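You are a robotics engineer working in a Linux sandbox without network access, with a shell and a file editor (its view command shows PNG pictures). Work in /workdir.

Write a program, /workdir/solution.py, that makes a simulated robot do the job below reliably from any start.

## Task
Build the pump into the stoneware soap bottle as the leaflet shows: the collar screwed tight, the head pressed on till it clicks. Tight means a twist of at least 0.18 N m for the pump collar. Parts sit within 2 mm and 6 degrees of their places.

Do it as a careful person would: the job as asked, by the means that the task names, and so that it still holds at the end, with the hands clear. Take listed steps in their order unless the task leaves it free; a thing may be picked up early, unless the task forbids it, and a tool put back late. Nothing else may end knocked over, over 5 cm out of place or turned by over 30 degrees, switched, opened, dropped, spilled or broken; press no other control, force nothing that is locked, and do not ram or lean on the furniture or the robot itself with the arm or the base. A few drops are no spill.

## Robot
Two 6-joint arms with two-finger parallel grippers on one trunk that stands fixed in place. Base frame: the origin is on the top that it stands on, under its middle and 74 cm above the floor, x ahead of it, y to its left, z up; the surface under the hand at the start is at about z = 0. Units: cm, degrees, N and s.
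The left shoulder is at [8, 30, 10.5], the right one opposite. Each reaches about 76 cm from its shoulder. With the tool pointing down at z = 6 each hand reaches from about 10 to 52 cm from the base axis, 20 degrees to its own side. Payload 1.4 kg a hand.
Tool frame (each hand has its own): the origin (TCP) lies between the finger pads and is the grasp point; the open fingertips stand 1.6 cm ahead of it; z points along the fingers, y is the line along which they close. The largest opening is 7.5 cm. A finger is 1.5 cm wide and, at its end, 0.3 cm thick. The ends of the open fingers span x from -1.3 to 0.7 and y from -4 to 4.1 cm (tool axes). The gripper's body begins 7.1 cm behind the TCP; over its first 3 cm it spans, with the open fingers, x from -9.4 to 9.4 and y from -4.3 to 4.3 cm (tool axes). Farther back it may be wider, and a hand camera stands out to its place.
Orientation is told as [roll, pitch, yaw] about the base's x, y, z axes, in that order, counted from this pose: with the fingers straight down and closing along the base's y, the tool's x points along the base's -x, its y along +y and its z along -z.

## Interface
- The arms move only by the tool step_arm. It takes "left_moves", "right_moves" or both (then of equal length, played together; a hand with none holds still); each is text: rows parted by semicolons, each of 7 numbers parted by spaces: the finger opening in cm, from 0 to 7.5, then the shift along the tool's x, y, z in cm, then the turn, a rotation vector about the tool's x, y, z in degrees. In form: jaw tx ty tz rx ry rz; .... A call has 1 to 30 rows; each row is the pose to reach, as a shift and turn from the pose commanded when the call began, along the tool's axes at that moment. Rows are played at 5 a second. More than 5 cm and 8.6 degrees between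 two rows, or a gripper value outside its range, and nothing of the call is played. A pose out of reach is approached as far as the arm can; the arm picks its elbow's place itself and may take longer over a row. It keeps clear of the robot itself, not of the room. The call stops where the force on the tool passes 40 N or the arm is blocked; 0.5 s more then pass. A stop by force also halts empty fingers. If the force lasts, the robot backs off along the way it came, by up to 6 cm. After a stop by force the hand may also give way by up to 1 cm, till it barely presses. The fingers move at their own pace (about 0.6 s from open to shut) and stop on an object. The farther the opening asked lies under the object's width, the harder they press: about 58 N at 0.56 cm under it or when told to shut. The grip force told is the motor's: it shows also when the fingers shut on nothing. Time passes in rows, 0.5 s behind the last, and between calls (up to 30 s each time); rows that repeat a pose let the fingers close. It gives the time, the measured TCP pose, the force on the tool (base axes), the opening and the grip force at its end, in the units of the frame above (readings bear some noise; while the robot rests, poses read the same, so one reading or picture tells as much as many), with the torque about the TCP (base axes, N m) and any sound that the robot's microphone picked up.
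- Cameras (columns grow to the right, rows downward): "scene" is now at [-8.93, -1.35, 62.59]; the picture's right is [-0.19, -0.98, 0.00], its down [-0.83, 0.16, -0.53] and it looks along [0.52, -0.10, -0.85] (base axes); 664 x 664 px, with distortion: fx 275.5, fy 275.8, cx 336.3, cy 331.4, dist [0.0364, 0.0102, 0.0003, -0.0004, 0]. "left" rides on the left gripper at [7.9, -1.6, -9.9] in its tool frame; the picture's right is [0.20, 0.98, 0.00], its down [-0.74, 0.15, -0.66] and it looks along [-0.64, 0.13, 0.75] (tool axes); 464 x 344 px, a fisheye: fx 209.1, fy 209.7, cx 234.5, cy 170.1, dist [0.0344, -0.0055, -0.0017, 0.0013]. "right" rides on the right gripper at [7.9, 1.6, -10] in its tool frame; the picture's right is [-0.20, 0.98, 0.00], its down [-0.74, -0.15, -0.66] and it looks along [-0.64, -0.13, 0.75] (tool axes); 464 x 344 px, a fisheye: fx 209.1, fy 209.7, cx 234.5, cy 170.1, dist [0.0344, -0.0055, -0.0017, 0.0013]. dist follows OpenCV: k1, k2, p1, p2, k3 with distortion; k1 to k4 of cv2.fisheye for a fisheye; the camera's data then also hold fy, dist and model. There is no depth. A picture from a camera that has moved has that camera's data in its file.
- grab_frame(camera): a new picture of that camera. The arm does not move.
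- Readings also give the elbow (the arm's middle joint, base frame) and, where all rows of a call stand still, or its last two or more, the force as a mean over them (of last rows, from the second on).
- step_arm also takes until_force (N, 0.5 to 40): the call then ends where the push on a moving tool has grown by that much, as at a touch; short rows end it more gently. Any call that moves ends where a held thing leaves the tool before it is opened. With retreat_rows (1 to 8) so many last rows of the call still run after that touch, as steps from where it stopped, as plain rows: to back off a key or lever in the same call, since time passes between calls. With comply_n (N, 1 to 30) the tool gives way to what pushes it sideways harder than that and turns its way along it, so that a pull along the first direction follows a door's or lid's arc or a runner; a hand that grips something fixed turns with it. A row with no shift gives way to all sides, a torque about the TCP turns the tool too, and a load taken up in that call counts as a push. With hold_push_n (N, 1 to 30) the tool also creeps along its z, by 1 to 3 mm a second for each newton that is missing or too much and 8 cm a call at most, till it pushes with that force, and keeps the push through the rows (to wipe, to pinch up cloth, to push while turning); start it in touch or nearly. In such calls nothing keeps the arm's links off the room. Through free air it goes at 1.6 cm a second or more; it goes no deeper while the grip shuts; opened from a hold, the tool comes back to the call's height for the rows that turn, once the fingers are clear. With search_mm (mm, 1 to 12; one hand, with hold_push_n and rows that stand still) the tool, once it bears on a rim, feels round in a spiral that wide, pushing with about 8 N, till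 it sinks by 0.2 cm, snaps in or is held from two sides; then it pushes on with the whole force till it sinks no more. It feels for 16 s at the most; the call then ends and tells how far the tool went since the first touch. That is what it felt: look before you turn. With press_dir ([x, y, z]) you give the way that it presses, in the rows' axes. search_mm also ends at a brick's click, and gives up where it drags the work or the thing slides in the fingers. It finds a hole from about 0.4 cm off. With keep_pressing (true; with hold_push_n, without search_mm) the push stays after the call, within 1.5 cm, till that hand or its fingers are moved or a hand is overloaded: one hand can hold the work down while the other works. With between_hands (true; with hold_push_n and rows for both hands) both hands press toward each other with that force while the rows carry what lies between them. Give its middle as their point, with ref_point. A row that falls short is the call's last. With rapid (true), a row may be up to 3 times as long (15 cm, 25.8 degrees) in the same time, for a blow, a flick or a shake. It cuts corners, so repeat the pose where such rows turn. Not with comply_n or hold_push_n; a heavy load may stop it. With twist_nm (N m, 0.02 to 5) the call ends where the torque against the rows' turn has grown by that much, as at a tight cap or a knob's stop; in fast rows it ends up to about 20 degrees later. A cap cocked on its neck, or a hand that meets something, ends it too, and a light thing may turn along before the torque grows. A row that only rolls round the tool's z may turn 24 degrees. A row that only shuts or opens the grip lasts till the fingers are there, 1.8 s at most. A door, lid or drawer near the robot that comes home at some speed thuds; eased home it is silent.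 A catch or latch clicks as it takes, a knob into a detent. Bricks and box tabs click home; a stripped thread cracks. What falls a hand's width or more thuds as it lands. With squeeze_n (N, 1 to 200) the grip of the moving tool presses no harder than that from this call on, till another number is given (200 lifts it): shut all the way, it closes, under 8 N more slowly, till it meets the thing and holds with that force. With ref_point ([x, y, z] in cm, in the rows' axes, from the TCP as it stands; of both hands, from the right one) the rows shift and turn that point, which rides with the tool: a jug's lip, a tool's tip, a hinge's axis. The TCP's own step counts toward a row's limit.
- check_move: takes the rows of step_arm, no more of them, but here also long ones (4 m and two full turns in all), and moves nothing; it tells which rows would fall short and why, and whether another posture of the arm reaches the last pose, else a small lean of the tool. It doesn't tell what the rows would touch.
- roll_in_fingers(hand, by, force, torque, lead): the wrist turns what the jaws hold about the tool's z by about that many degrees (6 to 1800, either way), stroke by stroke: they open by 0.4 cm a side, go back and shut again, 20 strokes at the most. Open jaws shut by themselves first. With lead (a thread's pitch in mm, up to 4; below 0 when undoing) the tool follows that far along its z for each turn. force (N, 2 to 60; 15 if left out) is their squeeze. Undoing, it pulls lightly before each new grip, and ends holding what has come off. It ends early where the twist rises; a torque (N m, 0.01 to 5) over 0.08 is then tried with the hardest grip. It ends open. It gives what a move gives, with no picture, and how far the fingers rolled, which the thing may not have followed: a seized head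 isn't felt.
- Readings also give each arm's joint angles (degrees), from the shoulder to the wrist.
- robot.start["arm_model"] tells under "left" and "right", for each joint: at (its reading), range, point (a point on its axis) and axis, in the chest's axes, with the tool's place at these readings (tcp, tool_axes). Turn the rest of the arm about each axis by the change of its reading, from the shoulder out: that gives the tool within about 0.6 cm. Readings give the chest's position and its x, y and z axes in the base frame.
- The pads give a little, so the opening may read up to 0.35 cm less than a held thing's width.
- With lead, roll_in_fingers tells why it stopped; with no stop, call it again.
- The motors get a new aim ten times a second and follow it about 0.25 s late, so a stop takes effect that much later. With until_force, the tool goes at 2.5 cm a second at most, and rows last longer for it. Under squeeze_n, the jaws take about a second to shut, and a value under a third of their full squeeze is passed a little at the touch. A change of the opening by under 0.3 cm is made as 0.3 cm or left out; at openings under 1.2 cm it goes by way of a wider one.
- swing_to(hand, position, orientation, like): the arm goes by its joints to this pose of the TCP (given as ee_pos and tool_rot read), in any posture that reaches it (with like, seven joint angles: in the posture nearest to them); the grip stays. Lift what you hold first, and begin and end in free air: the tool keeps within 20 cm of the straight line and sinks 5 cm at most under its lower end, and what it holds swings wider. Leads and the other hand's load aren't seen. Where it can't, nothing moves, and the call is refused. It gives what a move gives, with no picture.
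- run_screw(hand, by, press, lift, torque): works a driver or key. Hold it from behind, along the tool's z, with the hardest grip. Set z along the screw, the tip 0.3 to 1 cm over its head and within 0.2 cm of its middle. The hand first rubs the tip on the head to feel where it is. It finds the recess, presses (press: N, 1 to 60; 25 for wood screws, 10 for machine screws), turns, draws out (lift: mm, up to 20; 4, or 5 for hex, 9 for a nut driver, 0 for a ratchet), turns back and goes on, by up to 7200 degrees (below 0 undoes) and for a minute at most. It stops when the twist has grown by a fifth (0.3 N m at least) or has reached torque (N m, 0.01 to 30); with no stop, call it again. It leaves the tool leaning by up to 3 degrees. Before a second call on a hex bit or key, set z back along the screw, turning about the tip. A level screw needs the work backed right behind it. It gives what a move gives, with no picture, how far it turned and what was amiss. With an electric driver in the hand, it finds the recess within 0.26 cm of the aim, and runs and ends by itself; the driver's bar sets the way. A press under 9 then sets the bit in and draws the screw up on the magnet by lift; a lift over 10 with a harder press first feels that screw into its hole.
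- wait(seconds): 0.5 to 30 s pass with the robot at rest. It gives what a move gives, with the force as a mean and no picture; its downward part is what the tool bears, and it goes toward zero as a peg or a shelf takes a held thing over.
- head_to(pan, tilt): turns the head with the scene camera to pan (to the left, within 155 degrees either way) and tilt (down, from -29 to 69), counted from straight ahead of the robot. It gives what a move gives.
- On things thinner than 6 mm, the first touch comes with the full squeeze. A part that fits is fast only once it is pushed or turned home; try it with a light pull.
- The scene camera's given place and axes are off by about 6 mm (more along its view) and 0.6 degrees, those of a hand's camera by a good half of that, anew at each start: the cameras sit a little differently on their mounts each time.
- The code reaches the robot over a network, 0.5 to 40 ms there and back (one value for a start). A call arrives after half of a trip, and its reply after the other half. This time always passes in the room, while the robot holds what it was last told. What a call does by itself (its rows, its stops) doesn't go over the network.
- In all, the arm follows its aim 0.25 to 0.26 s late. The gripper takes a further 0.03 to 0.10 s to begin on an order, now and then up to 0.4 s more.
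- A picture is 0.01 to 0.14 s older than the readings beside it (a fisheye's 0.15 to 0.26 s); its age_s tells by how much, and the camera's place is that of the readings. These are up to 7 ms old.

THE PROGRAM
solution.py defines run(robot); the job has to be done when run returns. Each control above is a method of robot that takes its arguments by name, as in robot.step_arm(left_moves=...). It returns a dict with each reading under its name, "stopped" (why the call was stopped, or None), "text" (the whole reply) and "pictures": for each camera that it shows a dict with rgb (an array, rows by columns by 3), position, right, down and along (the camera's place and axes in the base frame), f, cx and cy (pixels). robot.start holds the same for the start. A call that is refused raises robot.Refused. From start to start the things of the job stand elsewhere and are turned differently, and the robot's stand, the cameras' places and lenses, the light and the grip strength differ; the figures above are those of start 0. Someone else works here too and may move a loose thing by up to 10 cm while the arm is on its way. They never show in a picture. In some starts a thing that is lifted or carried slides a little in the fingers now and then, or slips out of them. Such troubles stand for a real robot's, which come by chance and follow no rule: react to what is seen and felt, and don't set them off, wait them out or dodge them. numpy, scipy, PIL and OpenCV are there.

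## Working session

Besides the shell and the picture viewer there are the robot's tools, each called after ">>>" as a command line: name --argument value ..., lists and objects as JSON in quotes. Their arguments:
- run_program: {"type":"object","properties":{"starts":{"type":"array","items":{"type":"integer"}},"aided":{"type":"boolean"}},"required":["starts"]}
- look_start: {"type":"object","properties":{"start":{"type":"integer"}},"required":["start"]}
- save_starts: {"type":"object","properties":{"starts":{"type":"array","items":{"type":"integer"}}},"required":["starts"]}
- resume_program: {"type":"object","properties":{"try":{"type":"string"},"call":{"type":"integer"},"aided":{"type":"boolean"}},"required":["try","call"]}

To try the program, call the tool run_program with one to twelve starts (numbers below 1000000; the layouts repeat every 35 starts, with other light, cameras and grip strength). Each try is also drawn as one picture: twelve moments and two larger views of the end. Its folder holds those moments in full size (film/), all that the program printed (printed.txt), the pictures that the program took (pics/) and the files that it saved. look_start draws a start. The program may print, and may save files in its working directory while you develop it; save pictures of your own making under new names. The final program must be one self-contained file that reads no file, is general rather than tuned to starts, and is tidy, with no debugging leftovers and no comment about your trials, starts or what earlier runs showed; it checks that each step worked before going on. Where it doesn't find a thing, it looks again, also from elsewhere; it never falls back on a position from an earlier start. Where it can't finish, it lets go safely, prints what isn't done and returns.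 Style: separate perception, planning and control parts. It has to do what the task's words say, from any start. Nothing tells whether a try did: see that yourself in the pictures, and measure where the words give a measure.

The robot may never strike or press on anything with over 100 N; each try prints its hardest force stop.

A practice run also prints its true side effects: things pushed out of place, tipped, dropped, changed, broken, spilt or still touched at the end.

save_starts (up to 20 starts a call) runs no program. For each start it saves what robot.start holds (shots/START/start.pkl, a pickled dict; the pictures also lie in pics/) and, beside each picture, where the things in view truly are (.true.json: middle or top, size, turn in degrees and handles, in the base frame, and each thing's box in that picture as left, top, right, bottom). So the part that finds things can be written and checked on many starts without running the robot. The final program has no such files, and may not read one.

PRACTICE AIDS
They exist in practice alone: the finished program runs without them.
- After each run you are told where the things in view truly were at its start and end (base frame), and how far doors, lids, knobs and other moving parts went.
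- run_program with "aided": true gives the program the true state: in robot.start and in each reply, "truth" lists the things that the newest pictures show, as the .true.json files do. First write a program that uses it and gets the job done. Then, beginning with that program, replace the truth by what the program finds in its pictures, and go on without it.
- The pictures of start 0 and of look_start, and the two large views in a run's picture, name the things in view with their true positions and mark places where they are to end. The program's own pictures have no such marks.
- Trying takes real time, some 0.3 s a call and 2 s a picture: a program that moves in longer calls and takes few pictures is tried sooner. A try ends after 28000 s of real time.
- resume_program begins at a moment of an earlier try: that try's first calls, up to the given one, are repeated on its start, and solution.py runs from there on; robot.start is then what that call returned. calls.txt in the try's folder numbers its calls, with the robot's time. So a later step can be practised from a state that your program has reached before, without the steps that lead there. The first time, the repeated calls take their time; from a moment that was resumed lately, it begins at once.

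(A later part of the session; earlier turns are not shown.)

```bash
cd /workdir && cat src/36_finder.py
```

```text
# ======================================================================================
# PERCEPTION 4: finding loose things by their colour and silhouette
# ======================================================================================

# A colour is a mean and a deviation of (blueness, greenness, log brightness), counted from the board's.
WHITE = (-0.21, 0.03, 0.08), (0.06, 0.02, 0.35)
GREY = (-0.16, 0.01, -0.3), (0.09, 0.025, 0.5)
BLUE = (0.85, 0.1, -0.8), (0.3, 0.06, 0.4)
BRASS = (-1.0, 0.24, -0.5), (0.35, 0.08, 0.55)
BLACK = (-0.2, 0, -1.6), (0.3, 0.05, 0.45)
BOARD_COLOURS = [((0, 0, 0), (0.035, 0.012, 0.15)), ((0.02, 0, -0.4), (0.06, 0.025, 0.35))]
TABLE_COLOURS = [((0, 0, 0), (0.055, 0.015, 0.13)), ((-0.14, 0.03, -0.4), (0.12, 0.03, 0.3))]
TABLE_TONE = np.array([-0.54, 0.08, 0])
BRINK_COLOUR = (-0.2, 0.03, -0.2), (0.2, 0.03, 0.4)

# tilts: how the thing may lie; discs: its dark holes and even faces, as (height, radius, facing up or down, is a hole)
Looks = namedtuple("Looks", "colour cell tilts discs", defaults=[()])
LOOKS = {BOTTLE: Looks(WHITE, 0.45, [0]), BARREL: Looks(WHITE, 0.2, [87, 180]),
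         COLLAR: Looks(BRASS, 0.18, [0, 25, 90, 180], [(2.93, 0.56, 1, True), (0, 1.5, -1, True)]),
         HEAD: Looks(BRASS, 0.16, [0, 35, 75, 180], [(0, 0.5, -1, True), (2.2, 1.05, 1, False)]),
         PISTON: Looks(BLUE, 0.13, [0, 94, 180]), GASKET: Looks(BLACK, 0.1, [0, 25]),
         BALL: Looks(GREY, 0.1, [0]), SPRING: Looks(GREY, 0.13, [0, 90])}


def tone(rgb):
    red, green, blue = np.moveaxis(np.log(rgb + 8), -1, 0)
    return np.stack([blue - red, green - (red + blue) / 2, (red + green + blue) / 3], -1)


def likelihood(tones, colour):
    mean, deviation = np.array(colour)
    return (1 + (((tones - mean) / deviation) ** 2).sum(-1) / 8) ** -5.5 / deviation.prod()


def skin(kind, spacing):
    """Points just under a thing's surface, about so far apart."""
    axes = [np.arange(low, high, spacing / 2.5) for low, high in zip(kind.shell.min(0) - 0.1, kind.shell.max(0) + 0.1)]
    points = np.stack(np.meshgrid(*axes), -1).reshape(-1, 3)
    depth = -Thing(kind, np.eye(4)).distance(points)
    points = points[(depth > 0.2 * spacing) & (depth < 0.62 * spacing)]
    return points[np.unique((points / spacing).round(), axis=0, return_index=True)[1]].astype(np.float32)


class Window:
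    """A small square of a picture, facing its camera, with each cell's evidence for a kind of thing."""

    def __init__(self, backdrop, kind, middle):
        picture = backdrop.picture
        self.picture, self.eye, self.cell, self.discs = picture, picture.eye, LOOKS[kind].cell, LOOKS[kind].discs
        self.distance = np.linalg.norm(middle - picture.eye)
        self.axes = rot_between(UP, middle - picture.eye)
        self.half = int((1.3 * kind.radius + 1.7) / self.cell)
        steps = np.arange(-self.half, self.half + 1) * self.cell
        points = middle + steps[:, None, None] * self.axes[:, 0] + steps[:, None] * self.axes[:, 1]
        self.evidence = backdrop.evidence(points.reshape(-1, 3), kind)
        self.sharpness = min(1.0, picture.focal[0] / self.distance / 10)
        self.weight = self.sharpness * self.cell ** 2

    def _cells(self, points):
        local = (points - self.eye.astype(np.float32)) @ self.axes.astype(np.float32)
        cells = local[..., :2] * (self.distance / self.cell / local[..., 2:]) + (self.half + 0.5)
        return np.clip(cells, 0, 2 * self.half).astype(int) @ [2 * self.half + 1, 1]

    def silhouettes(self, points):
        """For each set of points, the cells that they cover."""
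        covered = np.zeros((len(points), len(self.evidence)), np.float32)
        covered[np.arange(len(points))[:, None], self._cells(points)] = 1
        return covered

    def _brightness(self, points):
        return tone(self.picture.sample(self.picture.project(points)))[..., 2]

    def scores(self, points, origins, turns):
        """For each way to lie, how well it has its colour in its silhouette and its discs in their places."""
        scores = self.silhouettes(points) @ self.evidence * self.weight
        spokes = CIRCLE[::2] @ turns.transpose(0, 2, 1)
        for height, radius, side, hole in self.discs:
            middles = (origins + height * turns[:, :, 2])[:, None]
            core, inner, rim = (self._brightness(middles + r * spokes)
                                for r in (0.3 * radius, 0.7 * radius, radius + 0.2))
            evidence = self.evidence[self._cells(middles + (radius + 0.2) * hole * spokes)]
            if hole:
                shown = soft(rim - inner - 0.3, 0.25) * (evidence > 0)
            else:
                even = soft(0.06 - np.abs(inner + np.roll(inner, 6, 1) - core - np.roll(core, 6, 1)), 0.03)
                shown = even * soft(np.abs(rim - inner) - 0.08, 0.08) * soft(0.12 - np.abs(inner - core), 0.05)
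            facing = side * (unit(self.eye - middles[:, 0]) * turns[:, :, 2]).sum(1)
            worth = 3 * self.sharpness ** 2 * np.clip(4 * facing - 0.8, 0, 1)
            scores += worth * ((shown - 0.35) * (evidence != 0)).mean(1)
        return scores

    def overlap(self, points):
        """How much of one silhouette has the colour, and how much differs, in it and round it."""
        inside = self.silhouettes(points[None])[0]
        size = 2 * int(0.7 / self.cell) + 1
        round_it = cv2.dilate(inside.reshape(2 * self.half + 1, -1), np.ones((size, size))).ravel() - inside
        found, missing = np.maximum(self.evidence, 0), np.maximum(-self.evidence, 0)
        return self.weight * np.array([inside @ found, inside @ missing + round_it @ found, inside.sum()])


def standing_out(tones):
    """How much each cell of a map differs from the median of those round it."""
    levels = np.clip(128 + 80 * (tones - np.median(tones, (0, 1))), 0, 255).astype(np.uint8)
    return np.linalg.norm(levels.astype(np.float32) - cv2.medianBlur(levels, 21), axis=-1) / 80


def local_median(values, mask, width):
    """The median of the masked values round each cell of a map; where there are none, the median of all."""
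    levels = np.linspace(*np.percentile(values[mask], [0.5, 99.5]), 17)
    step = levels[1] - levels[0] + 1e-6
    above = np.clip((values[..., None] - levels) / step + 0.5, 0, 1).astype(np.float32) - 0.5
    votes = cv2.GaussianBlur(above * mask[..., None], (0, 0), width) + 0.03 * above[mask].mean(0)
    crossing = np.clip(votes[..., :-1] / (votes[..., :-1] - votes[..., 1:] + 1e-9), 0, 1)
    return levels[0] + step * crossing.sum(-1)


class Backdrop:
    """The bare board and table as one picture shows them, under its uneven light."""

    SPACING = 0.8

    def __init__(self, room, picture, fallback):
        self.room, self.picture, self.extent = room, picture, room.extent
        self.points = self.grid(room, self.SPACING, 0)
        self.tones = tone(picture.sample(picture.project(self.points)))
        self.usual = [np.median(self.tones[mask], 0) if mask.sum() > 100 or fallback is None else fallback.usual[i]
                      for i, mask in enumerate(self._bare())]
        gain = np.clip(TABLE_TONE[0] / (self.usual[1] - self.usual[0])[0], 0.7, 1.6)
        self.gain, self.lights = np.array([gain, gain, 1]), {}

    @staticmethod
    def grid(room, spacing, height):
        """Points so high over the board and the table round it."""
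        axes = [np.arange(low, high, spacing) for low, high in room.extent.T]
        points = apply(room.board.pose, np.stack(np.meshgrid(*axes, [0], indexing="ij"), -1)[:, :, 0])
        points[..., 2] = room.floor(points) + height
        return points

    def behind(self, points, skip=None):
        """What lies behind points in the picture: is it board, is it table, is it known at all, and where."""
        room, eye, back = self.room, self.picture.eye, inverse(self.room.board.pose)
        rays = points - eye
        hits = [eye + rays * ((z - eye[2]) / np.minimum(rays[:, 2:], -1e-3)) for z in (BOARD_TOP, 0)]
        top, foot = ((np.abs(apply(back, hit)[:, :2]) - BOARD_HALF).max(1) for hit in hits)
        pixel = np.linalg.norm(rays, axis=1) / self.picture.focal[0]
        hit = np.where(top[:, None] < 0, *hits)
        known = self.picture.sees(points, margin=0.015) & (room.inside_sides(hit) > -1)
        known &= (room.past_leaflet(eye, hit) > pixel) & (np.hypot(hit[:, 0] - 6, np.abs(hit[:, 1]) - 30) < REACH)
        known &= (np.hypot(hit[:, 0], hit[:, 1]) > 7.5) & (hit[:, 0] > 0)
        known &= (hit[:, 0] > 11) | (np.abs(hit[:, 1]) < 18.5)
        for thing in room.obstacles() + self.picture.bottles:
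            if thing.kind is not skip and not isinstance(thing.carrier, Arm):
                known[known] = ~thing.hides(eye, hit[known], 0.1 + np.median(pixel))
        return top < -0.3 - pixel, np.minimum(top, foot) > 0.15 + pixel, known, apply(back, hit)[:, :2]

    def _bare(self):
        """The cells of the grid that show the board, and those that show the table."""
        *surfaces, known, _ = self.behind(self.points.reshape(-1, 3))
        known &= np.linalg.norm(self.points - self.picture.eye, axis=-1).ravel() < 2.3 * self.picture.eye[2]
        return [(known & surface).reshape(self.points.shape[:2]) for surface in surfaces]

    def light(self, places, width):
        """How board and table differ from their usual tone within about width of these places."""
        if width not in self.lights:
            self.lights[width] = [
                np.dstack([local_median(self.tones[..., k] - usual[k], mask, width / self.SPACING) for k in range(3)])
                if mask.sum() > 100 else 0 * self.tones for mask, usual in zip(self._bare(), self.usual)]
        cells = np.clip(np.round((places - self.extent[0]) / self.SPACING).astype(int),
                        0, np.array(self.tones.shape[:2]) - 1)
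        return [light[cells[:, 0], cells[:, 1]] * self.gain for light in self.lights[width]]

    def tones_at(self, points):
        return (tone(self.picture.sample(self.picture.project(points))) - self.usual[0]) * self.gain

    def is_table(self, points):
        """For each point: 1 where the picture shows the table's colour, -1 where another, 0 where it is hidden."""
        tones = self.tones_at(points) - (self.usual[1] - self.usual[0]) * self.gain
        bare = sum(likelihood(tones, colour) for colour in TABLE_COLOURS) > 20
        return (2 * bare - 1) * self.picture.sees(points, margin=0.03)

    def evidence(self, points, kind):
        """For each point: 1 where the picture has a kind's colour, -1 where it shows bare board or table, else 0."""
        tones, table = self.tones_at(points), (self.usual[1] - self.usual[0]) * self.gain
        on_board, on_table, known, places = self.behind(points, kind)
        lights = self.light(places, 2 + kind.radius * (0.6 if kind is BOTTLE else 0.25))
        bare = sum(there * (likelihood(tones - usual - light, lit) + 0.1 * likelihood(tones - usual, lit)
                            + 0.2 * likelihood(tones - usual - light / 2, shaded))
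                   for there, usual, light, (lit, shaded)
                   in zip((~on_table, ~on_board), (0, table), lights, (BOARD_COLOURS, TABLE_COLOURS)))
        brink = 20 * likelihood(tones, BRINK_COLOUR) * ~(on_board | on_table)
        light = np.where(on_table[:, None], lights[1], lights[0])
        own = (likelihood(tones, LOOKS[kind].colour) + likelihood(tones - light, LOOKS[kind].colour)) / 2
        against = 0.5 if kind is SPRING else 1
        votes = (own / against - bare * against - 0.15) / (own / against + bare + brink + 0.5)
        return (known * votes).astype(np.float32)


Match = namedtuple("Match", "score fit pose")


def repeats(kind, turns):
    """For each way to lie, how many of those before it are much the same."""
    alike = turns[:, :, 2] @ turns[:, :, 2].T
    if kind is HEAD:
        alike = np.minimum(alike, turns[:, :, 0] @ turns[:, :, 0].T)
    return np.tril((np.abs(alike) if kind is SPRING else alike) > 0.93, -1).sum(1)


class Finder:
    """Finds out where the loose things are and how they lie."""

    def __init__(self, eyes):
        self.eyes, self.room = eyes, eyes.room
        self.skins = {kind: skin(kind, looks.cell * 1.15) for kind, looks in LOOKS.items()}
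        self.latest = {}
        self.letdowns = []  # places where the thing now wanted was not got
        self.random = np.random.default_rng(0)

    def backdrop(self, picture):
        if picture.backdrop is None or picture.backdrop.extent is not self.room.extent:
            fallback = self.latest.get(picture.camera, self.latest.get("scene"))
            picture.backdrop = self.latest[picture.camera] = Backdrop(self.room, picture, fallback)
        return picture.backdrop

    def find_leaflet(self, picture):
        """The line where the leaflet stands on the table, behind the board."""
        x, y = np.meshgrid(np.arange(15.5, 30, 0.15), np.arange(-16, 16.1, 1.0))
        points = apply(self.room.board.pose, np.stack([x, y, 0 * x], -1))
        tones = self.backdrop(picture).tones_at(points)
        paper = np.sign(likelihood(tones, GREY) - likelihood(tones - TABLE_TONE, TABLE_COLOURS[0]))
        paper *= picture.sees(points)
        lines = [(foot, turn, x - foot + y * np.tan(turn * RAD))
                 for foot in np.arange(16.5, 27, 0.15) for turn in np.arange(-12, 12.1, 1.0)]
        foot, turn, _ = max(lines, key=lambda line: (paper * np.sign(line[2]) * (np.abs(line[2]) < 1.2)).sum())
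        self.room.leaflet = self.room.board.pose @ pose([foot - 0.4, 0, 0], rot_z(turn) @ rot_y(20))

    def widen(self, pictures):
        """Takes in all of the table that these pictures show bare: beside the leaflet and out to both sides.
        The first picture is the scene camera's."""
        room, along, out = self.room, np.arange(-45, 45, 0.5), np.arange(42, 72, 0.5)
        foot = apply(room.leaflet, np.stack(np.meshgrid([0], along, [1.0, 1.5, 2.0]), -1)[:, 0])
        paper = -self.backdrop(pictures[0]).is_table(foot).sum(1)
        middle = along[np.convolve(paper, np.ones(int(2 * LEAFLET_HALF / 0.5)), "same").argmax()]
        for k, side in enumerate((-1, 1)):
            points = np.stack(np.meshgrid(np.arange(12, 60, 0.5), side * out, [0]), -1)[:, :, 0]
            bare = sum(self.backdrop(picture).is_table(points) for picture in pictures) > 0
            free = np.convolve(bare.mean(1) > 0.6, np.ones(7), "same") > 0  # a lost part is only a short break
            room.sides[k] = side * max(47, min(out[~free], default=out[-1]) - 3)
        room.leaflet, room.leaflet_half = room.leaflet @ pose([0, middle, 0]), LEAFLET_HALF + 1.5
        room.extent = room.FAR

    def _resting(self, kind, turns, places):
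        """A thing so turned, with its centre over these places, lowered on to what is under it:
        its skins, its origins, and by how far its weight misses its support."""
        centre = self.skins[kind].mean(0)
        points = (self.skins[kind] - centre) @ turns.transpose(0, 2, 1).astype(np.float32)
< truncated lines 259-293 >
...at[i], self._fit(windows, points[i]), pose(origins[i], turns[i])) for i in best]

    @staticmethod
    def _fit(windows, points):
        found, wrong, whole = sum(window.overlap(points) for window in windows)
        return found / (found + wrong + 0.15 * whole)

    def _credit(self, points):
        """Less than 1 near places that have been a letdown."""
        return 0.75 ** sum(np.linalg.norm((points - place)[..., :2], axis=-1) < 1.8 for place in self.letdowns)

    def _places(self, kind, pictures, near):
        """The likeliest places for a thing, anywhere or near one point, each with the pictures that show it best."""
        spacing = 0.8 if kind is BOTTLE else 0.35
        points = Backdrop.grid(self.room, spacing, {BOTTLE: 4.5, GASKET: 0.2}.get(kind, 0.8))
        total, weights = np.zeros((2, *points.shape[:2]))
        shares = []
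        for picture in pictures:
            evidence = self.backdrop(picture).evidence(points.reshape(-1, 3), kind).reshape(total.shape)
            sharp = picture.focal[0] * picture.eye[2] / ((points - picture.eye) ** 2).sum(-1)
            total += evidence * sharp
            weights += np.abs(evidence) * sharp
            shares.append(cv2.blur(np.abs(evidence) * sharp, (7, 7)))
        mean = np.maximum(total / (weights + 1.5), 0).astype(np.float32)
        mean = cv2.GaussianBlur(mean, (0, 0), min(kind.radius / 2.2, 2.2 if kind is BOTTLE else 1.5) / spacing)
        if near is None:
            mean *= self._credit(points)
        else:
            mean *= np.linalg.norm((points - near)[..., :2], axis=-1) < kind.radius + 0.8
        for _ in range(3 if near is None else 1):
            peak = np.unravel_index(mean.argmax(), mean.shape)
            if mean[peak] < 0.03:
                return
            best = np.argsort([-share[peak] for share in shares])[:3]
            yield points[peak], [pictures[i] for i in best if shares[i][peak] > 0.5]
            mean[np.linalg.norm((points - points[peak])[..., :2], axis=-1) < max(2, kind.radius)] = 0

    def newcomers(self, kind, picture, earlier):
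        """The places where something has turned up since an earlier picture of the same view, the plainest first."""
        points = Backdrop.grid(self.room, 0.2, 0.4)
        now, before = (tone(each.sample(picture.project(points))).astype(np.float32) for each in (picture, earlier))
        known = self.backdrop(picture).behind(points.reshape(-1, 3), kind)[2].reshape(points.shape[:2])
        known &= earlier.sees(points)
        signs = np.minimum(standing_out(now), standing_out(now - before))
        signs = cv2.GaussianBlur(np.clip(signs - 0.06, 0, 0.3) * known, (0, 0), 2.5) * self._credit(points) ** 3
        for _ in range(4):
            peak = np.unravel_index(signs.argmax(), signs.shape)
            note("newcomer", kind.name, points[peak], signs[peak])
            if signs[peak] > 0.025:
                yield points[peak]
            signs[np.linalg.norm((points - points[peak])[..., :2], axis=-1) < 3.5] = 0

    def find(self, kind, pictures, least=0.33, near=None):
        """Looks for a thing in these pictures; tells whether a match at least so good was found."""
        best = Match(0, 0, None)
        rival = {COLLAR: HEAD, HEAD: COLLAR}.get(kind)
        for place, views in self._places(kind, pictures, near):
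            match = self.matches(kind, place, views)[0] if views else best
            match = match._replace(fit=match.fit * (self._credit(place) if near is None else 1))
            if match.fit > max(least, best.fit) and (rival is None or rival.name in self.room.things
                                                     or self.matches(rival, place, views)[0].score < match.score):
                best = match
            if best.fit > 0.6:
                break
        note("found", kind.name, best)
        if best.pose is not None:
            self.room.things.setdefault(kind.name, Thing(kind, best.pose)).pose = best.pose
        return best.pose is not None

    def _skin(self, thing):
        return apply(thing.pose, self.skins[thing.kind]).astype(np.float32)

    def fill(self, thing, pictures):
        """How much of a thing's silhouette has its colour, and how much of it was seen at all."""
        points = self._skin(thing)
        windows = [Window(self.backdrop(picture), thing.kind, points.mean(0)) for picture in pictures]
        evidence = np.concatenate([window.evidence[window.silhouettes(points[None])[0] > 0] for window in windows])
        return np.maximum(evidence, 0).sum() / (np.abs(evidence).sum() + 1), np.abs(evidence).mean()

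    @staticmethod
    def _glitters(ball, picture):
        """Whether the ball's place has the speckled grey of mirroring steel."""
        tones = tone(picture.sample(picture.project(facing_grid(picture, ball.position, [1, 0.1, 0], 6))))
        speckle = np.abs(tones[..., 2] - cv2.GaussianBlur(tones[..., 2], (0, 0), 2.5))
        return np.median(speckle) > 0.04 and np.percentile(tones[..., 0], 15) > -0.22

    def is_there(self, thing, picture):
        fill, seen = self.fill(thing, [picture])
        note("fill", thing.kind.name, fill, seen)
        if fill > 0.4 or seen < 0.25 and not (is_doubtful(thing) and thing.points > 40):
            return True
        return self._glitters(thing, picture) if thing.kind is BALL else thing.support > 0.6

    def _hover(self, kind, at):
        """How far a thing would be over the board or the table."""
        shell = apply(at, kind.shell)
        return (shell[:, 2] - self.room.floor(shell)).min()

    def is_perched(self, thing):
        return self._hover(thing.kind, thing.pose) > 0.6

    def _ground(self, thing):
        """Has a thing rest on what is under it, squarely if it nearly does; sets its covariance for a fit."""
        kind, middle = thing.kind, apply(thing.pose, thing.kind.middle)
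        lying = kind in (SPRING, COLLAR) and abs(thing.axis[2]) < 0.7
        axis = thing.axis * ([1, 1, 0] if lying else UP)
        square = turned(thing.pose, rot_between(thing.axis, axis), middle)
        square = shifted(square, -UP * self._hover(kind, square))
        foot = apply(square, kind.shell)
        foot = foot[foot[:, 2] < foot[:, 2].min() + 0.05]
        if (angle_between(thing.axis, axis) < (25 if kind in (SPRING, PISTON) else 7)
                and np.mean(foot[:, 2] - self.room.floor(foot) < 0.06) > 0.6):
            thing.pose, doubt = square, spread([0.15, 0.15, 0.03], [0.7, 0.7, 5])
        else:
            thing.pose = shifted(thing.pose, -UP * self._hover(kind, thing.pose))
            doubt = spread([0.15, 0.15, 0.08], min(6, 14 / kind.radius))
        lever = np.hstack([np.eye(6, 3), twists_about(np.eye(3), middle[None], thing.position)])
        thing.cov = lever @ doubt @ lever.T

    def _outlined(self, thing, at, pictures):
        """A copy of a thing, fitted to its edges from this pose; and from some beside it, if it lies at a slant."""
        trials, middle = [], apply(at, thing.kind.middle)
        for way in (0 * UP, *CIRCLE[::6]):
            trial = Thing(thing.kind, turned(at, rot(8 * way), middle))
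            views = [copy.copy(picture) for picture in pictures]
            for reaches in ((5, 3, 2), (3, 2))[:2 * (thing.kind is not BALL)]:
                self._ground(trial)
                fit([trial], views, reaches, self.room.obstacles([thing]))
            trials.append(trial)
            if not is_outlined(thing.kind) or abs(trial.axis[2]) > 0.999 or trial.support > 0.7:
                break
        return max(trials, key=lambda trial: trial.support)

    def confirm(self, thing, pictures):
        """Finds out from close pictures how exactly a thing lies. Tells whether that is beyond
        doubt; None if the thing is not there."""
        if self.is_perched(thing):
            thing.cov = spread([0.15, 0.15, 0.04], 1.5)
            return thing.carrier is not None or self.refine(thing, pictures[-1]) or None
        if thing.kind is GASKET and self._hangs_at_peg(thing, pictures):
            return len(pictures) > 1
        matches = self.matches(thing.kind, self._skin(thing).mean(0), pictures)
        if matches[0].fit < 0.3 or matches[0].score <= 0:
            return None
        tried = []
        for match, repeated in zip(matches, repeats(thing.kind, np.array([match.pose[:3, :3] for match in matches]))):
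            if repeated or match.score < 0.8 * matches[0].score:
                continue
            trial = self._outlined(thing, match.pose, pictures)
            tried.append((3 * match.score / matches[0].score + trial.support, trial))
            note("rival", thing.kind.name, match, trial)
        tried.sort(key=lambda pair: -pair[0])
        thing.pose = tried[0][1].pose
        self._ground(thing)
        standing = abs(thing.axis[2]) > 0.999
        if thing.kind is not BALL:
            self.eyes.measure([thing], pictures, (3, 2, 2))
        if thing.kind is GASKET and thing.points > 60 and thing.support < (0.5 if len(pictures) > 1 else 0.3):
            return None  # shadows have its colour, but not its edges
        clear = len(tried) == 1 or tried[0][0] > tried[1][0] + 0.2 / len(pictures)
        doubtful = thing.kind is BALL or thing.kind in (COLLAR, HEAD) and thing.support < 0.5
        return clear and len(pictures) > int(not standing) + int(doubtful)

    def refine(self, thing, picture):
        """A last look at a thing whose pose is known well; tells whether it is still there."""
        if thing.kind is not BALL:
            thing.cov = thing.cov + spread(0.04, 0.3)
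            self.eyes.measure([thing], [picture], (4, 3, 2))
        return self.is_there(thing, picture)

    def is_inside(self, kind, picture):
        """Whether a picture from above shows the ball or the spring in the barrel. The empty throat
        is black; the ball shows grey inside a black ring, which the spring then covers."""
        bottle = self.room.things["bottle"].pose

        def brightness(middle, radius, share=50):
            pixels = picture.project(apply(bottle, middle + radius * CIRCLE))
            return np.percentile(picture.sample(pixels).mean(-1), share)

        core = brightness(UP * 7.6, 0.25)
        ring = min(brightness(np.array([x, y, 7.6]), radius, 65) for radius in (0.58, 0.63, 0.68)
                   for x, y in itertools.product(np.arange(-0.2, 0.21, 0.05), repeat=2))
        note("inside", kind, ring / core, core / brightness(UP * 11.79, 0.95))
        return core > 0.15 * brightness(UP * 11.79, 0.95) if kind is BALL else ring > core

    def lodged_spring(self, picture):
        """The pose of a spring that leans out of the barrel and so darkens its rim, seen from above; or None."""
        mouth = apply(self.room.things["barrel"].pose, UP * 10.79)
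        rim = picture.sample(picture.project(mouth + 0.95 * CIRCLE)).mean(-1)
        dark = (rim < 0.7 * np.median(rim)) & picture.sees(mouth + 0.95 * CIRCLE, 0.03)
        lean = unit(dark @ CIRCLE)
        return pose(mouth - 0.12 * UP - 0.36 * lean, rot_between(UP, UP + 0.87 * lean)) if dark.sum() > 2 else None

    def _best_guess(self, kind, guesses, pictures):
        """The pose, near one of these guesses, in which a thing's outline shows best; None if it shows in none."""
        best, others = None, [thing for thing in self.room.obstacles() if thing.kind is not kind]
        for guess in guesses:
            trial = Thing(kind, guess, spread(0.25, 7))
            fit([trial], [copy.copy(picture) for picture in pictures], (10, 4, 2), others)
            if trial.points > 60 and (best is None or trial.support > best.support):
                best = trial
        note("askew", best and best.support)
        return best.pose if best and best.support > 0.55 else None

    def askew(self, part, upright, mouth, pictures):
        """The pose of a part that has tipped about a mouth from this upright pose, and stuck there; or None.
        A gasket may also hang on the rim, with its foot on the bottle's shoulder."""
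        guesses = [turned(upright, rot(way * tilt), mouth) for tilt in (15, 30, 45) for way in CIRCLE[::3]]
        if part.kind is GASKET:
            guesses += [pose(mouth + 1.1 * way - 0.26 * UP, rot_between(UP, UP + 2 * way)) for way in CIRCLE[::2]]
        return self._best_guess(part.kind, guesses, pictures)

    def gasket_at_peg(self, pictures):
        """The gasket's pose if it sits on its peg, is hooked over it or leans on it; else None."""
        seat = self.room.peg_seat(GASKET)
        guesses = [pose(seat + off * way + rise * UP, rot_between(UP, UP + slope * way)) for way in CIRCLE[::3]
                   for off, rise, slope in ((0.3, 0, 0.7), (0.4, 0.25, 0.25), (1.3, -0.25, 0.45))]
        return self._best_guess(GASKET, [pose(seat), *guesses], pictures)

    def _hangs_at_peg(self, gasket, pictures):
        """Measures a gasket that hangs at its peg, where its colour tells little; tells whether it does."""
        near = np.linalg.norm(gasket.position - self.room.peg_seat(GASKET)) < 2
        at = self.gasket_at_peg(pictures) if near else None
        if at is not None:
            gasket.pose, gasket.cov = at, spread(0.1, 3)
            self.eyes.measure([gasket], pictures, (3, 2, 2))
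        return at is not None

    def _outlined_bottle(self, picture, doubt, reaches):
        """A copy of the bottle, fitted to its edges in a picture."""
        bottle = self.room.things["bottle"]
        standing = pose([*bottle.position[:2], self.room.floor(bottle.position)])
        trial = Thing(BOTTLE, standing, spread([doubt, doubt, 0.01], 0.1))
        fit([trial], [copy.copy(picture)], reaches, self.room.obstacles([bottle]))
        trial.support *= trial.points > 25
        return trial

    def find_bottle(self, picture, least=0.4):
        """Looks for the bottle all over a picture; tells whether that much of its outline was found."""
        if not self.find(BOTTLE, [picture]):
            return False
        trial = self._outlined_bottle(picture, 0.7, (8, 3, 2))
        self.room.things["bottle"].pose = trial.pose
        return trial.support > least

    def bottle_has_moved(self, cameras):
        """Looks with one camera after the other till one shows the bottle, and follows the bottle if someone
        has moved it. Tells whether that was so; None if no camera shows it."""
        bottle = self.room.things["bottle"]
        before = bottle.pose
        for picture in map(self.eyes.look, cameras):
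            support = self._outlined_bottle(picture, 0.15, (2, 2)).support
            seen = support > 0.6 or self.find_bottle(picture, max(0.55, support + 0.15))
            note("bottle check", picture.camera, support, seen, np.linalg.norm(bottle.position - before[:3, 3]))
            if seen and np.linalg.norm(bottle.position - before[:3, 3]) > 1.3:
                return True
            bottle.pose = before
            if seen:
                return False
        return None
```

```bash
cd /workdir && cat src/60_work.py | head -330
```

```text
# ======================================================================================
# CONTROL 2: getting about, taking parts and putting them in
# ======================================================================================


def note(*words):
    pass


class Mover:
    """Takes the hands from place to place."""

    def __init__(self, link, eyes, finder):
        self.link, self.arms, self.eyes, self.finder = link, link.arms, eyes, finder
        self.room, self.things = eyes.room, eyes.room.things
        self.planner = Planner(self.room, self.arms)
        self.watcher = None

    def other(self, arm):
        return self.arms[OTHER[arm.hand]]

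    def posture(self, arm, tool, margin=-2):
        q = self.planner.joints(arm.hand, tool, margin)
        if q is None:
            raise Trouble(f"the {arm.hand} arm does not reach")
        return q

    def sees_bottle(self, arm):
        """Whether a camera shows that the bottle still stands where it did."""
        has_moved = self.finder.bottle_has_moved(["scene", arm.hand, OTHER[arm.hand]])
        if has_moved:
            raise Trouble("the bottle has been moved")
        return has_moved is not None

    def mind_bottle(self, arm):
        """Before an arm sets off: tells whether the bottle's place is sure. If the bottle is hidden,
        the hand rises to where it can't knock it over, and looks again."""
        if self.room.steadied or self.sees_bottle(arm):
            return True
        ascent = self.planner.ascent(arm.hand)
        note("ASCENT", arm.hand, len(ascent))
        return bool(ascent) and arm.follow(ascent) and self.sees_bottle(arm)

    def _drive(self, arm, goal, need):
        """Follows a route with this much room, if there is one; tells whether the arm arrived."""
        if not arm.counted:
            arm.recount()
        route = self.planner.route(arm.hand, goal, need) if self.planner.clearance(arm.hand, goal) > 0.3 else None
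        return bool(route) and arm.follow(route, pace=2.8 if arm.held else 3.5, hold=2)

    def travel(self, arm, goal):
        if not self.mind_bottle(arm):
            self.park(arm)
            self.sees_bottle(arm)
        for need in (2.0, 2.0, 1.2, 0.6):
            if self._drive(arm, goal, need):
                return
            note("no way", arm.hand, need, self.planner.clearance(arm.hand, goal), self.planner.clearance(arm.hand, arm.angles))
            if not self.room.steadied:
                self.park(self.other(arm))
        raise Trouble(f"the {arm.hand} arm finds no way")

    def park(self, arm):
        rest = self.planner.rest(arm.hand)
        if arm is self.watcher:
            self.watcher = None
        if np.abs(arm.angles - rest).max() >= 3:
            self.mind_bottle(arm)
            if not self._drive(arm, rest, 2.0):
                self._drive(arm, rest, 0.8)

    def make_room(self, arm, tools, gap):
        """Parks the other arm if it is near any of these poses."""
        figures = [arm.figure(self.posture(arm, tool), gap) for tool in tools]
        if min(spheres_apart(figure.spheres, self.other(arm).standing.spheres) for figure in figures) < 6:
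            self.park(self.other(arm))

    def withdraw(self, arm):
        """Takes a hand straight out of a tight place: upwards, or backwards where that is roomier."""
        def roominess(way):
            postures = [self.planner.joints(arm.hand, shifted(arm.tool, way * far), -2) for far in (0.7, 1.5, 3)]
            return sum(-9 if q is None else min(1, self.planner.clearance(arm.hand, q)) for q in postures)

        for _ in range(5):
            if self.planner.clearance(arm.hand, arm.angles) > 1.2:
                return
            way = UP if arm.held else max((UP, -arm.tool[:3, 2]), key=roominess)
            if not arm.line(shifted(arm.tool, way * 3)):
                return

    def look_at(self, arm, points, distances, elevations, skip=(), earlier=()):
        """A picture that has some points in plain view, from another side than the earlier ones; or None."""
        target, screens = points.mean(0), [self.other(arm).standing, *self.room.obstacles(skip)]

        def cost(spot):
            q, eye = spot
            turn = min([60] + [angle_between(eye - target, picture.eye - target) for picture in earlier])
            return sweep(q - arm.angles) - 200 * self.planner.view(arm.hand, q, points, screens).mean() - 1.5 * turn

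        spots = self.planner.lookouts(arm.hand, target, distances, elevations, 2.0, 16)
        if not spots:
            return None
        self.travel(arm, min(spots, key=cost)[0])
        return self.eyes.look(arm.hand)

    def post(self, arm, target, tall, tools, push):
        """Sends the other hand to where its camera sees the target from the side while arm takes these poses.
        It also keeps clear of where that arm is aimed when it pushes down with so many newtons."""
        other, self.watcher = self.other(arm), None
        postures = [self.posture(arm, tool) for tool in tools]
        figures = [arm.figure(q + arm.effort(q, PUSH * push)) for q in postures[1:] if push]
        figures += [arm.figure(q) for q in postures]
        goal = self.planner.post(other.hand, target, tall, figures, min(8, 3 + self.link.crowdings))
        if goal is None:
            self.park(other)
        else:
            if self.planner.clearance(other.hand, goal) < (1 if arm.held else 2):
                self.park(arm)
            self.travel(other, goal)
            other.relax()
            self.watcher = other

    def pictures(self, arm):
        self.link.call("wait", seconds=0.5)
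        return [self.eyes.look(each.hand) for each in (self.watcher, arm) if each]


class Handler(Mover):
    """Takes parts, passes them from hand to hand and sets them down."""

    GRIP_GAUGE = np.diag(1 / np.array([0.1, 0.1, 0.09, 2, 2, 2]))

    def __init__(self, link, eyes, finder):
        super().__init__(link, eyes, finder)
        self.grasps = Grasps(self.planner)

    def shut_on(self, arm, name, pinch, squeeze=None):
        if pinch.width < 0.6:  # something so thin would be met with the full squeeze
            arm.fingers(pinch.width, 200, 6)
        arm.fingers(pinch.jaw, squeeze or pinch.squeeze, 8)
        if abs(arm.gap - pinch.width) > min(0.45, 0.8 * pinch.width):
            arm.fingers(pinch.width + 1.3, 200)
            raise Missed(f"the fingers did not get hold of the {name}")

    def close_up(self, points, radius, skip=(), earlier=()):
        """A picture of something of about this radius, by the nearer hand; or None."""
        arm, near = self.arms["left" if points[:, 1].mean() > 0 else "right"], 10.5 + 0.7 * radius
        self.park(self.other(arm))
        return (self.look_at(arm, points, (near, near + 4), (35, 75), skip, earlier)
                or self.look_at(arm, points, (near + 4, near + 14), (30, 90), skip, earlier))

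    def examine(self, thing):
        """Looks at a loose part from close by till it is clear how it lies; gives the pictures."""
        points, pictures = apply(thing.pose, thing.kind.shell), []
        for _ in range(4):
            picture = self.close_up(points, thing.kind.radius, [thing], pictures)
            if picture is None:
                break
            pictures.append(picture)
            if self.confirm(thing, pictures):
                break
        return pictures

    def confirm(self, thing, pictures):
        sure = self.finder.confirm(thing, pictures)
        if sure is None:
            raise Lost(f"the {thing.kind.name} is not where it was seen", pictures)
        return sure

    def approach(self, step):
        """Brings an open hand over a part; gives the way to take it, and a last picture of it."""
        thing = self.things[step.name]
        way = self.grasps.way(step, thing)
        if way is None:
            raise Lost(f"no hand can get at the {step.name}")
        note("way", step, way)
        arm = self.arms[way.hand]
        self.make_room(arm, [thing.pose @ way.hold], way.opening)
        arm.fingers(way.opening, 200)
        over = self.posture(arm, shifted(thing.pose @ way.hold, UP * way.rise))
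        self.travel(arm, over)
        if not self.sees_bottle(arm):
            self.travel(arm, over)
        for _ in range(3):
            picture = self.eyes.look(arm.hand)
            if not self.finder.refine(thing, picture):
                raise Lost(f"the {step.name} is not where it was seen", [picture])
            hover = shifted(thing.pose @ way.hold, UP * way.rise)
            if np.linalg.norm(arm.miss(hover, PAD)[:2]) < 0.45:
                break
            arm.line(hover)
        return way, picture

    def grip(self, step):
        """Shuts a hand on a part where it lies; gives that arm and its way."""
        thing = self.things[step.name]
        self.link.sounds.clear()
        pictures = self.examine(thing)
        way, picture = self.approach(step)
        if is_doubtful(thing):
            self.confirm(thing, [*pictures, picture])
            way, _ = self.approach(step)
        arm, tool = self.arms[way.hand], thing.pose @ way.hold
        arm.line(shifted(tool, UP * 0.35))
        if arm.miss(tool, PAD)[2] < -1.4:
            arm.line(shifted(tool, UP * way.rise))
            raise Trouble(f"the fingers are held up on their way to the {step.name}")
        arm.settle(tool, PAD, self.GRIP_GAUGE)
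        if way.pinch.shallow and not self.finder.is_perched(thing):
            arm.dip(0.4)
            arm.relax()
        note("before grip", step, arm, tool)
        self.shut_on(arm, step.name, way.pinch)
        note("gripped", step, arm, tool)
        arm.hold(thing, way.pinch)
        return arm, way

    def take(self, step):
        arm, way = self.grip(step)
        thing, lying = arm.held, arm.held.pose
        arm.line(shifted(arm.tool, UP * (way.rise + 1)))
        self.withdraw(arm)
        if arm.feels_empty:
            self.eyes.sight(arm, [self.eyes.look(arm.hand)], True)
            if thing.support < 0.4:
                arm.release().pose = lying
                arm.fingers(way.opening, 200)
                raise Missed(f"the {step.name} has not come up with the fingers")
        return arm

    def sight(self, arm, unsure=False):
        self.eyes.sight(arm, self.pictures(arm), unsure)
        if unsure and arm.feels_empty and arm.held.support < 0.3:
            raise Slipped(arm)

    def hand_over(self, giver, step):
        """Passes the held part to the other hand, which grips it from its other end."""
        taker, thing, self.watcher = self.other(giver), giver.held, None
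        self.sight(giver, True)
        plan = self.grasps.handover(step, giver.hand, giver.pinch, inverse(thing.seat))
        if plan is None:
            self.set_down(giver)
            raise Trouble(f"the {step.name} can't be passed to the other hand")
        note("handover", plan.cost, plan.place[:3, 3])
        self.make_room(giver, [plan.place @ inverse(thing.seat)], giver.gap)
        self.travel(giver, self.posture(giver, plan.place @ inverse(thing.seat)))
        taker.fingers(plan.pinch.width + 1.2, 200)
        self.travel(taker, self.posture(taker, backed(thing.pose @ plan.hold, 4)))
        if np.linalg.norm(thing.position - plan.place[:3, 3]) > 4:
            raise Trouble("the hands have not come together")
        self.watcher = taker
        for distance in (2.2, 0, 0):
            self.sight(giver, distance > 0)
            if distance and is_doubtful(thing):
                self.park(taker)
                self.set_down(giver)
                raise Trouble(f"it is not clear how the {step.name} is held")
            tool = backed(thing.pose @ plan.hold, distance)
            if np.linalg.norm(difference(tool, taker.tool)[:3]) > 0.6:
                taker.line(tool)
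            taker.settle(tool, PAD, self.GRIP_GAUGE / (1 + distance / 2))
        note("before grip", step, taker, tool)
        self.shut_on(taker, step.name, plan.pinch)
        note("gripped", step, taker, tool)
        taker.hold(giver.release(), plan.pinch)
        giver.fingers(giver.pinch.width + 0.9, rows=4)
        giver.line(backed(giver.tool, 4))
        self.watcher = giver
        self.sight(taker, True)
        return taker

    def set_down(self, arm):
        """Puts the held part on a free spot of the board."""
        tool = self.grasps.setting_down(arm.hand, arm.held)
        if tool is None:
            raise Trouble(f"there is no place to put the {arm.held.kind.name}")
        self.make_room(arm, [tool], arm.gap)
        self.travel(arm, self.posture(arm, shifted(tool, UP * 3)))
        arm.line(shifted(tool, UP * 0.3))
        arm.dip(0.45)
        arm.release()
        arm.relax()
        arm.fingers(arm.pinch.width + 1, rows=4)
        arm.line(shifted(arm.tool, UP * 4))

    def ready(self, arm, step):
        """The hand that holds the part well for putting it in, after handovers if need be."""
        for _ in range(3):
            if arm.pinch in step.pinches and self.grasps.fitting(arm.hand, step, inverse(arm.held.seat))[0] < np.inf:
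                return arm
            arm = self.hand_over(arm, step)
        self.set_down(arm)
        raise Trouble(f"the {step.name} is held too awkwardly")


class Fitter(Handler):
    """Puts held parts into the bottle."""

    def mouth(self, step):
        guide = self.things[step.guide]
        return apply(guide.pose, UP * guide.kind.shell[:, 2].max())

    def height(self, thing):
        return apply(inverse(self.things["bottle"].pose), thing.position)[2]

    def off_centre(self, thing, step):
        return np.linalg.norm((thing.position - self.mouth(step))[:2])

    def goal(self, arm, step, height, spin=None):
        """The tool's pose that has the held part in line with its guide, at this height."""
        bottle, mouth = self.things["bottle"], self.mouth(step)
        turn = rot_between(arm.held.axis, bottle.axis) @ arm.held.pose[:3, :3] if spin is None else rot_z(spin)
        place = mouth + bottle.axis * (height - (mouth - bottle.position) @ bottle.axis)
        return pose(place, turn) @ inverse(arm.held.seat)

    def sight_over_bottle(self, arm, unsure=False):
        self.sight(arm, unsure)
        bottle = self.things["bottle"]
        if bottle.points > 60 and bottle.support < 0.2:
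            raise BottleLost("the bottle is not where it was")

    def line_up(self, arm, step, gate, hover=0.0, aim=(0, 0, 0), unsure=False):
        """Brings the held part into a gate. With hover, a dip by that much will centre it."""
        height, centre, tolerance = gate
        for attempt in range(7):
            self.sight_over_bottle(arm, unsure and not attempt)
            point = apply(arm.held.seat, UP * centre)
            arc = arm.rates(apply(arm.tool, point))[:, 1]
```

```bash
cd /workdir && cat src/60_work.py | tail -n +331
```

```text
            goal = shifted(self.goal(arm, step, height), arc[:3] * hover / arc[2] + aim)
            gauge = arm.gauge(tolerance, 0.25 if hover else max(0.13, 1.5 * tolerance), 1.5 if hover else 2.0)
            note("gate", step, arm, goal, -arm.miss(goal, point)[:3])
            if excess(gauge @ arm.miss(goal, point)).max() < 1 + attempt / 10:
                return
            self.posture(arm, goal, 0)
            arm.settle(goal, point, gauge / 0.9, 6)
        if np.linalg.norm(arm.miss(goal, point)[:3]) > 0.3 + tolerance:
            raise Trouble(f"the {step.name} can't be lined up with the bottle")

    def enter(self, arm, step):
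        """Dips the part into a tight opening. Where it rests on the rim instead, it is lifted and aimed anew.
        The spring tips in the fingers then, which can't be seen well, so it is soon put down to be taken afresh."""
        rim, (depth, lift, attempts) = step.rim[0], (0.8, 1.3, 4) if step.kind is SPRING else (0.55, HOVER, 6)
        arm.line(self.goal(arm, step, rim + HOVER + 0.1))
        for attempt in range(attempts):
            aim = rot_z(137.5 * attempt)[:, 0] * 0.06 * np.sqrt(max(0, attempt - 1))
            self.line_up(arm, step, step.rim, HOVER, aim)
            arm.dip(self.height(arm.held) - rim + depth)
            if step.kind is HEAD:
                arm.press(PUSH * 8)
            self.sight_over_bottle(arm)
            note("dipped", step, arm, self.height(arm.held) - rim)
            if self.height(arm.held) < rim - depth + 0.3 and self.off_centre(arm.held, step) < 0.5:
                return
            if step.kind is HEAD:
                arm.relax()
            arm.dip(self.height(arm.held) - rim - lift)
        if step.kind is SPRING:
            self.withdraw(arm)
            self.set_down(arm)
        raise Trouble(f"the {step.name} does not go in")

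    def centre_gasket(self, arm, step):
        """Draws a gasket that lies off the middle of the neck there with the barrel's tube, which stays
        clear of the neck itself."""
        gasket, gate = self.things["gasket"], (6.2, 4.4, 0.07)
        for _ in range(2):
            off = (gasket.position - self.mouth(step)) * [1, 1, 0]
            if np.linalg.norm(off) < 0.22:
                return
            for share in (0, 0.4):
                arm.line(shifted(self.goal(arm, step, gate[0]), -share * unit(off)))
            self.line_up(arm, step, gate, aim=-0.65 * unit(off))
            arm.line(self.goal(arm, step, gate[0]))
            gasket.pose = shifted(gasket.pose, 0.15 * unit(off) - off)
            gasket.home = gasket.seat
            self.eyes.measure_built(gasket, self.pictures(arm), 0.05, 1, 0.2)

    def bring(self, arm, step):
        """Carries the held part straight to the bottle, then into its opening while the other hand watches."""
        _, spin = self.grasps.fitting(arm.hand, step, inverse(arm.held.seat))
        high = step.gates[0][0]
        self.park(self.other(arm))
        self.travel(arm, self.posture(arm, self.goal(arm, step, high + 1.5, spin)))
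        self.post(arm, self.mouth(step), 2 * step.kind.radius,
                  [self.goal(arm, step, z, spin) for z in (high + 2, step.release, (high + step.release) / 2)],
                  25 * (step.kind is HEAD))
        if self.watcher and not self.eyes.measure_bottle(self.eyes.look(self.watcher.hand)):
            raise BottleLost("the bottle is not where it was")
        self.travel(arm, self.posture(arm, self.goal(arm, step, high + 1.5, spin)))
        self.sight_over_bottle(arm, True)
        last = self.things[self.room.built[-1]]
        if last.kind in (GASKET, PISTON) and last.points > 60 and last.support < 0.2:
            raise Undone(f"the {last.kind.name} is no longer in its place")
        if step.kind is not BALL and angle_between(arm.held.axis, UP) > 15:
            raise Trouble(f"the {step.name} has tipped in the fingers")
        for height in (high, step.release + 0.7):
            self.posture(arm, self.goal(arm, step, height), 1)
        for gate in step.gates:
            if step.kind is BARREL and gate is step.gates[1]:
                self.centre_gasket(arm, step)
            if not arm.line(self.goal(arm, step, gate[0] + 0.1)):
                raise Trouble(f"the {step.name} can't be brought over the bottle")
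            self.line_up(arm, step, gate)
        if step.rim:
            self.enter(arm, step)

    def on_stem(self, thing):
        """Whether this is the head and has begun to go on. If it were lifted then, the bottle would come along."""
        step = STEPS[-1]
        return (thing.kind is HEAD and self.off_centre(thing, step) < 0.35
                and self.height(thing) < step.rim[0] - 0.2 and angle_between(thing.axis, UP) < 12)

    def press_home(self, arm, step):
        """Presses harder and harder till the part clicks."""
        arm.fingers(0, 45)
        for _ in range(12):
            if {"snap", "click"} & set(self.link.sounds) or self.height(arm.held) < step.seat - 0.4:
                break
            if not arm.press(PUSH * 3.5):
                break
            note("pressed", arm.force, self.height(arm.held))
        arm.relax()
        arm.relax()

    def let_go(self, arm):
        arm.release()
        arm.fingers(arm.pinch.width + 1, 200, 4)
        arm.line(shifted(arm.tool, UP * 3.5))

    def put_in(self, step, arm):
        """Puts a part in and lets go of it; arm holds it already, or is None. Gives the arm that did it."""
        if self.on_stem(self.things[step.name]):
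            arm, _ = self.grip(step)
        else:
            arm = self.ready(arm or self.take(step), step)
            self.bring(arm, step)
        if step.kind is HEAD:
            self.press_home(arm, step)
        elif self.height(arm.held) > step.release + 0.25:
            arm.dip(self.height(arm.held) - step.release)
        self.let_go(arm)
        return arm

    def views_of_mouth(self, arm, step):
        """Sets of pictures of a part's seat: as the hands stand, then from other places close by."""
        yield self.pictures(arm)
        self.watcher, earlier = None, []
        for _ in range(2):
            for viewer in (self.other(arm), arm):
                earlier.append(self.look_at(viewer, self.mouth(step) + 1.5 * CIRCLE, (11, 16), (15, 50),
                                            self.things.values(), list(filter(None, earlier))))
            yield list(filter(None, earlier[-2:]))

    def find_at_mouth(self, part, step, pictures, across):
        """Measures a part in its seat, or else stuck askew at the mouth; tells whether it was found."""
        for sink in (0.2, 0.8):
            if self.eyes.measure_built(part, pictures, sink, 0.25 if step.kind is BARREL else 3, across):
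                return True
            part.seat = part.home
        entering = shifted(part.pose, UP * (step.rim[0] - step.seat - 0.3 if step.rim else 0.3))
        at = None if step.kind is BARREL else self.finder.askew(part, entering, self.mouth(step), pictures)
        if at is not None:
            part.pose = at
            part.home = part.seat
        return at is not None

    def look_at_seat(self, arm, step):
        part, across = self.things[step.name], 0.15 if step.kind is GASKET else 0.05
        if not any(self.find_at_mouth(part, step, pictures, across) for pictures in self.views_of_mouth(arm, step)):
            raise Lost(f"the {step.name} is not to be seen in its place")
        off, rise = np.linalg.norm(part.seat[:2, 3]), part.seat[2, 3] - step.seat
        note("seat", step, off, rise, angle_between(part.seat[:3, 2], UP))
        if off > 0.2 + 2.8 * across or rise > 0.2 or angle_between(part.seat[:3, 2], UP) > 6:
            raise Trouble(f"the {step.name} does not sit in its place")

    def look_inside(self, arm, step):
        if "thud" in self.link.sounds:
            self.link.sounds.clear()
            raise Lost(f"the {step.name} was heard to fall")
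        for viewer in (arm, self.other(arm), arm):
            picture = self.look_at(viewer, self.mouth(step)[None], (8.5, 14), (85, 90), [self.things["barrel"]])
            if picture:
                self.eyes.measure(self.eyes.assembly(), [picture])
                lodged = self.finder.lodged_spring(picture) if step.kind is SPRING else None
                if lodged is not None:
                    self.things[step.name].pose = lodged
                    raise Trouble("the spring has lodged in the barrel's mouth")
                if self.finder.is_inside(step.kind, picture):
                    return
            self.park(viewer)
        raise Lost(f"the {step.name} is not to be seen in the barrel")


class Screwer(Fitter):
    """Screws the collar down."""

    LEFT_OVER = 70  # degrees of thread that are left for the hand that tightens
    BEARING = 14  # N on the collar that keep the bottle from turning along
    TWIST = 0.42  # N m, well over what counts as tight, since the readings are rough

    def swivel(self, arm, start, angle, **options):
        """Turns the tool on about the bottle's axis till it is at this angle from start, anticlockwise
        from above. With the collar in its fingers it follows the thread."""
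        foot, turn = self.things["bottle"].position, difference(arm.tool, start)[5]
        lead = UP * THREAD_PITCH / 360 * (arm.jaw == 0)
        return arm.follow([self.posture(arm, shifted(turned(start, rot_z(each), foot), lead * each))
                           for each in np.linspace(turn, angle, int(abs(angle - turn) / 6.5) + 2)[1:]], 3, **options)

    def collar_grip(self, step, plan, turn=0.0):
        return pose(self.things[step.name].position) @ step.pinch.hold(plan.spin - turn, plan.lean)

    def thread_left(self, arm, step):
        """By how many degrees the collar has still to turn, going by its height."""
        collar, pictures = self.things[step.name], self.pictures(arm)
        if not self.eyes.measure_built(collar, pictures, 0.15, 1):
            self.eyes.measure_bottle(pictures[0])
            raise Trouble("the collar is not to be seen on the bottle")
        note("stroke", step, arm, self.height(collar))
        return (self.height(collar) - COLLAR_TIGHT) / THREAD_PITCH * 360

    def grip_collar(self, arm, step, plan):
        tool = self.collar_grip(step, plan)
        if np.abs(difference(tool, arm.tool)).max() > 0.6:
            arm.line(tool)
        arm.settle(tool, PAD, np.diag(1 / np.array([0.1, 0.1, 0.2, 1.5, 1.5, 5])), 5)
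        self.shut_on(arm, step.name, step.pinch, 40)
        return arm.tool

    def swing_back(self, arm, step, plan):
        turn = wrap(heading(self.collar_grip(step, plan)[:3, 1]) - heading(arm.tool[:3, 1]))
        self.swivel(arm, arm.tool, turn)

    def run_down(self, step):
        """Turns the collar nearly home in long strokes, bearing down on it to keep the bottle still."""
        plan = self.grasps.spinning(step)
        if plan is None:
            return
        arm, opening = self.arms[plan.hand], step.pinch.width + 1.2
        self.post(arm, self.things[step.name].position + UP, 2,
                  [shifted(self.collar_grip(step, plan, share * plan.angle), UP * rise)
                   for share, rise in ((0, 4), (0, 0), (0.25, 0), (0.75, 0), (1, 0), (1, 4), (0.5, 0))], self.BEARING)
        arm.fingers(opening, 200)
        self.travel(arm, self.posture(arm, shifted(self.collar_grip(step, plan), UP * 3.5)))
        left = counted = min(self.thread_left(arm, step), (step.seat - COLLAR_TIGHT) / THREAD_PITCH * 360)
        while left > self.LEFT_OVER + 25:
            start, angle = self.grip_collar(arm, step, plan), min(plan.angle, left - self.LEFT_OVER)
            arm.press(PUSH * self.BEARING)
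            self.swivel(arm, start, -angle, wrench=PUSH * self.BEARING)
            arm.relax()
            arm.fingers(opening)
            self.swing_back(arm, step, plan)
            counted -= angle
            left = min(counted, self.thread_left(arm, step))
        arm.line(shifted(arm.tool, UP * 3.5))

    def twist(self, arm):
        """The torque on a hand about the bottle's axis."""
        lever = (arm.position - self.things["bottle"].position) / 100
        return arm.moment[2] + np.cross(lever, arm.force)[2]

    def steady(self, holder, tool):
        """Takes hold of the bottle's body."""
        bottle = self.things["bottle"]
        offset = tool[:3, 3] - bottle.position
        holder.fingers(7.5, 200)
        self.travel(holder, self.posture(holder, backed(tool, 5)))
        for distance in (2.5, 0):
            self.eyes.measure(self.eyes.assembly(), self.pictures(holder))
            tool = pose(bottle.position + offset, tool[:3, :3])
            holder.line(backed(tool, distance))
        holder.settle(tool, PAD, self.GRIP_GAUGE / 1.5)
        self.shut_on(holder, "bottle", BODY_PINCH)
        self.room.steadied = holder

    def unsteady(self):
        holder, self.room.steadied = self.room.steadied, None
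        holder.relax()
        holder.fingers(7.5, 200, 4)
        holder.line(backed(holder.tool, 5))

    def twist_stroke(self, arm, holder, start, longest):
        """Turns the collar step by step, both arms braced for the torque; tells whether it got tight."""
        braced = turn = firm = twist = 0
        for _ in range(2 * longest):
            if turn >= longest:
                break
            turn = -difference(arm.tool, start)[5] + (3 if twist < 0.12 else 1)
            if not self.swivel(arm, start, -turn, wrench=np.eye(6)[5] * -braced, hold=2):
                break
            twist = self.twist(arm)
            note("tighten", turn, twist, self.twist(holder), arm, holder, start)
            firm += min(twist, -self.twist(holder)) > 0.7 * self.TWIST
            if twist >= self.TWIST or firm > 7:
                return True
            if twist > max(0.12, braced):
                holder.press(np.eye(6)[5] * (twist - braced), 1)
                braced = twist
        return False

    def tighten(self, step):
        """Turns the collar tight with one hand while the other holds the bottle."""
        plan, hold = self.grasps.tightening(step) or (None, None)
        if plan is None:
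            raise Trouble("the hands can't get at the bottle and the collar together")
        arm, opening = self.arms[plan.hand], step.pinch.width + 1.2
        holder, self.watcher = self.other(arm), None
        note("tightening", plan, hold)
        self.park(holder)
        arm.fingers(opening, 200)
        self.travel(arm, self.posture(arm, backed(self.collar_grip(step, plan), 4)))
        self.watcher = arm
        self.steady(holder, hold)
        self.watcher = holder
        left, tight = self.thread_left(arm, step), False
        for _ in range(int((max(left, 0) + 200) / plan.angle) + 1):
            tight = self.twist_stroke(arm, holder, self.grip_collar(arm, step, plan), plan.angle)
            for _ in range(2):
                arm.relax()
                holder.relax()
            arm.fingers(opening)
            if tight:
                break
            self.swing_back(arm, step, plan)
            self.thread_left(arm, step)
        arm.line(backed(arm.tool, 4))
        self.unsteady()
        if not tight:
            raise Trouble("the collar does not get tight")
        return arm

    def screw(self, step):
        self.run_down(step)
        arm = self.tighten(step)
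        if self.thread_left(arm, step) > 200:
            raise Trouble("the collar has stuck before it is home")
```

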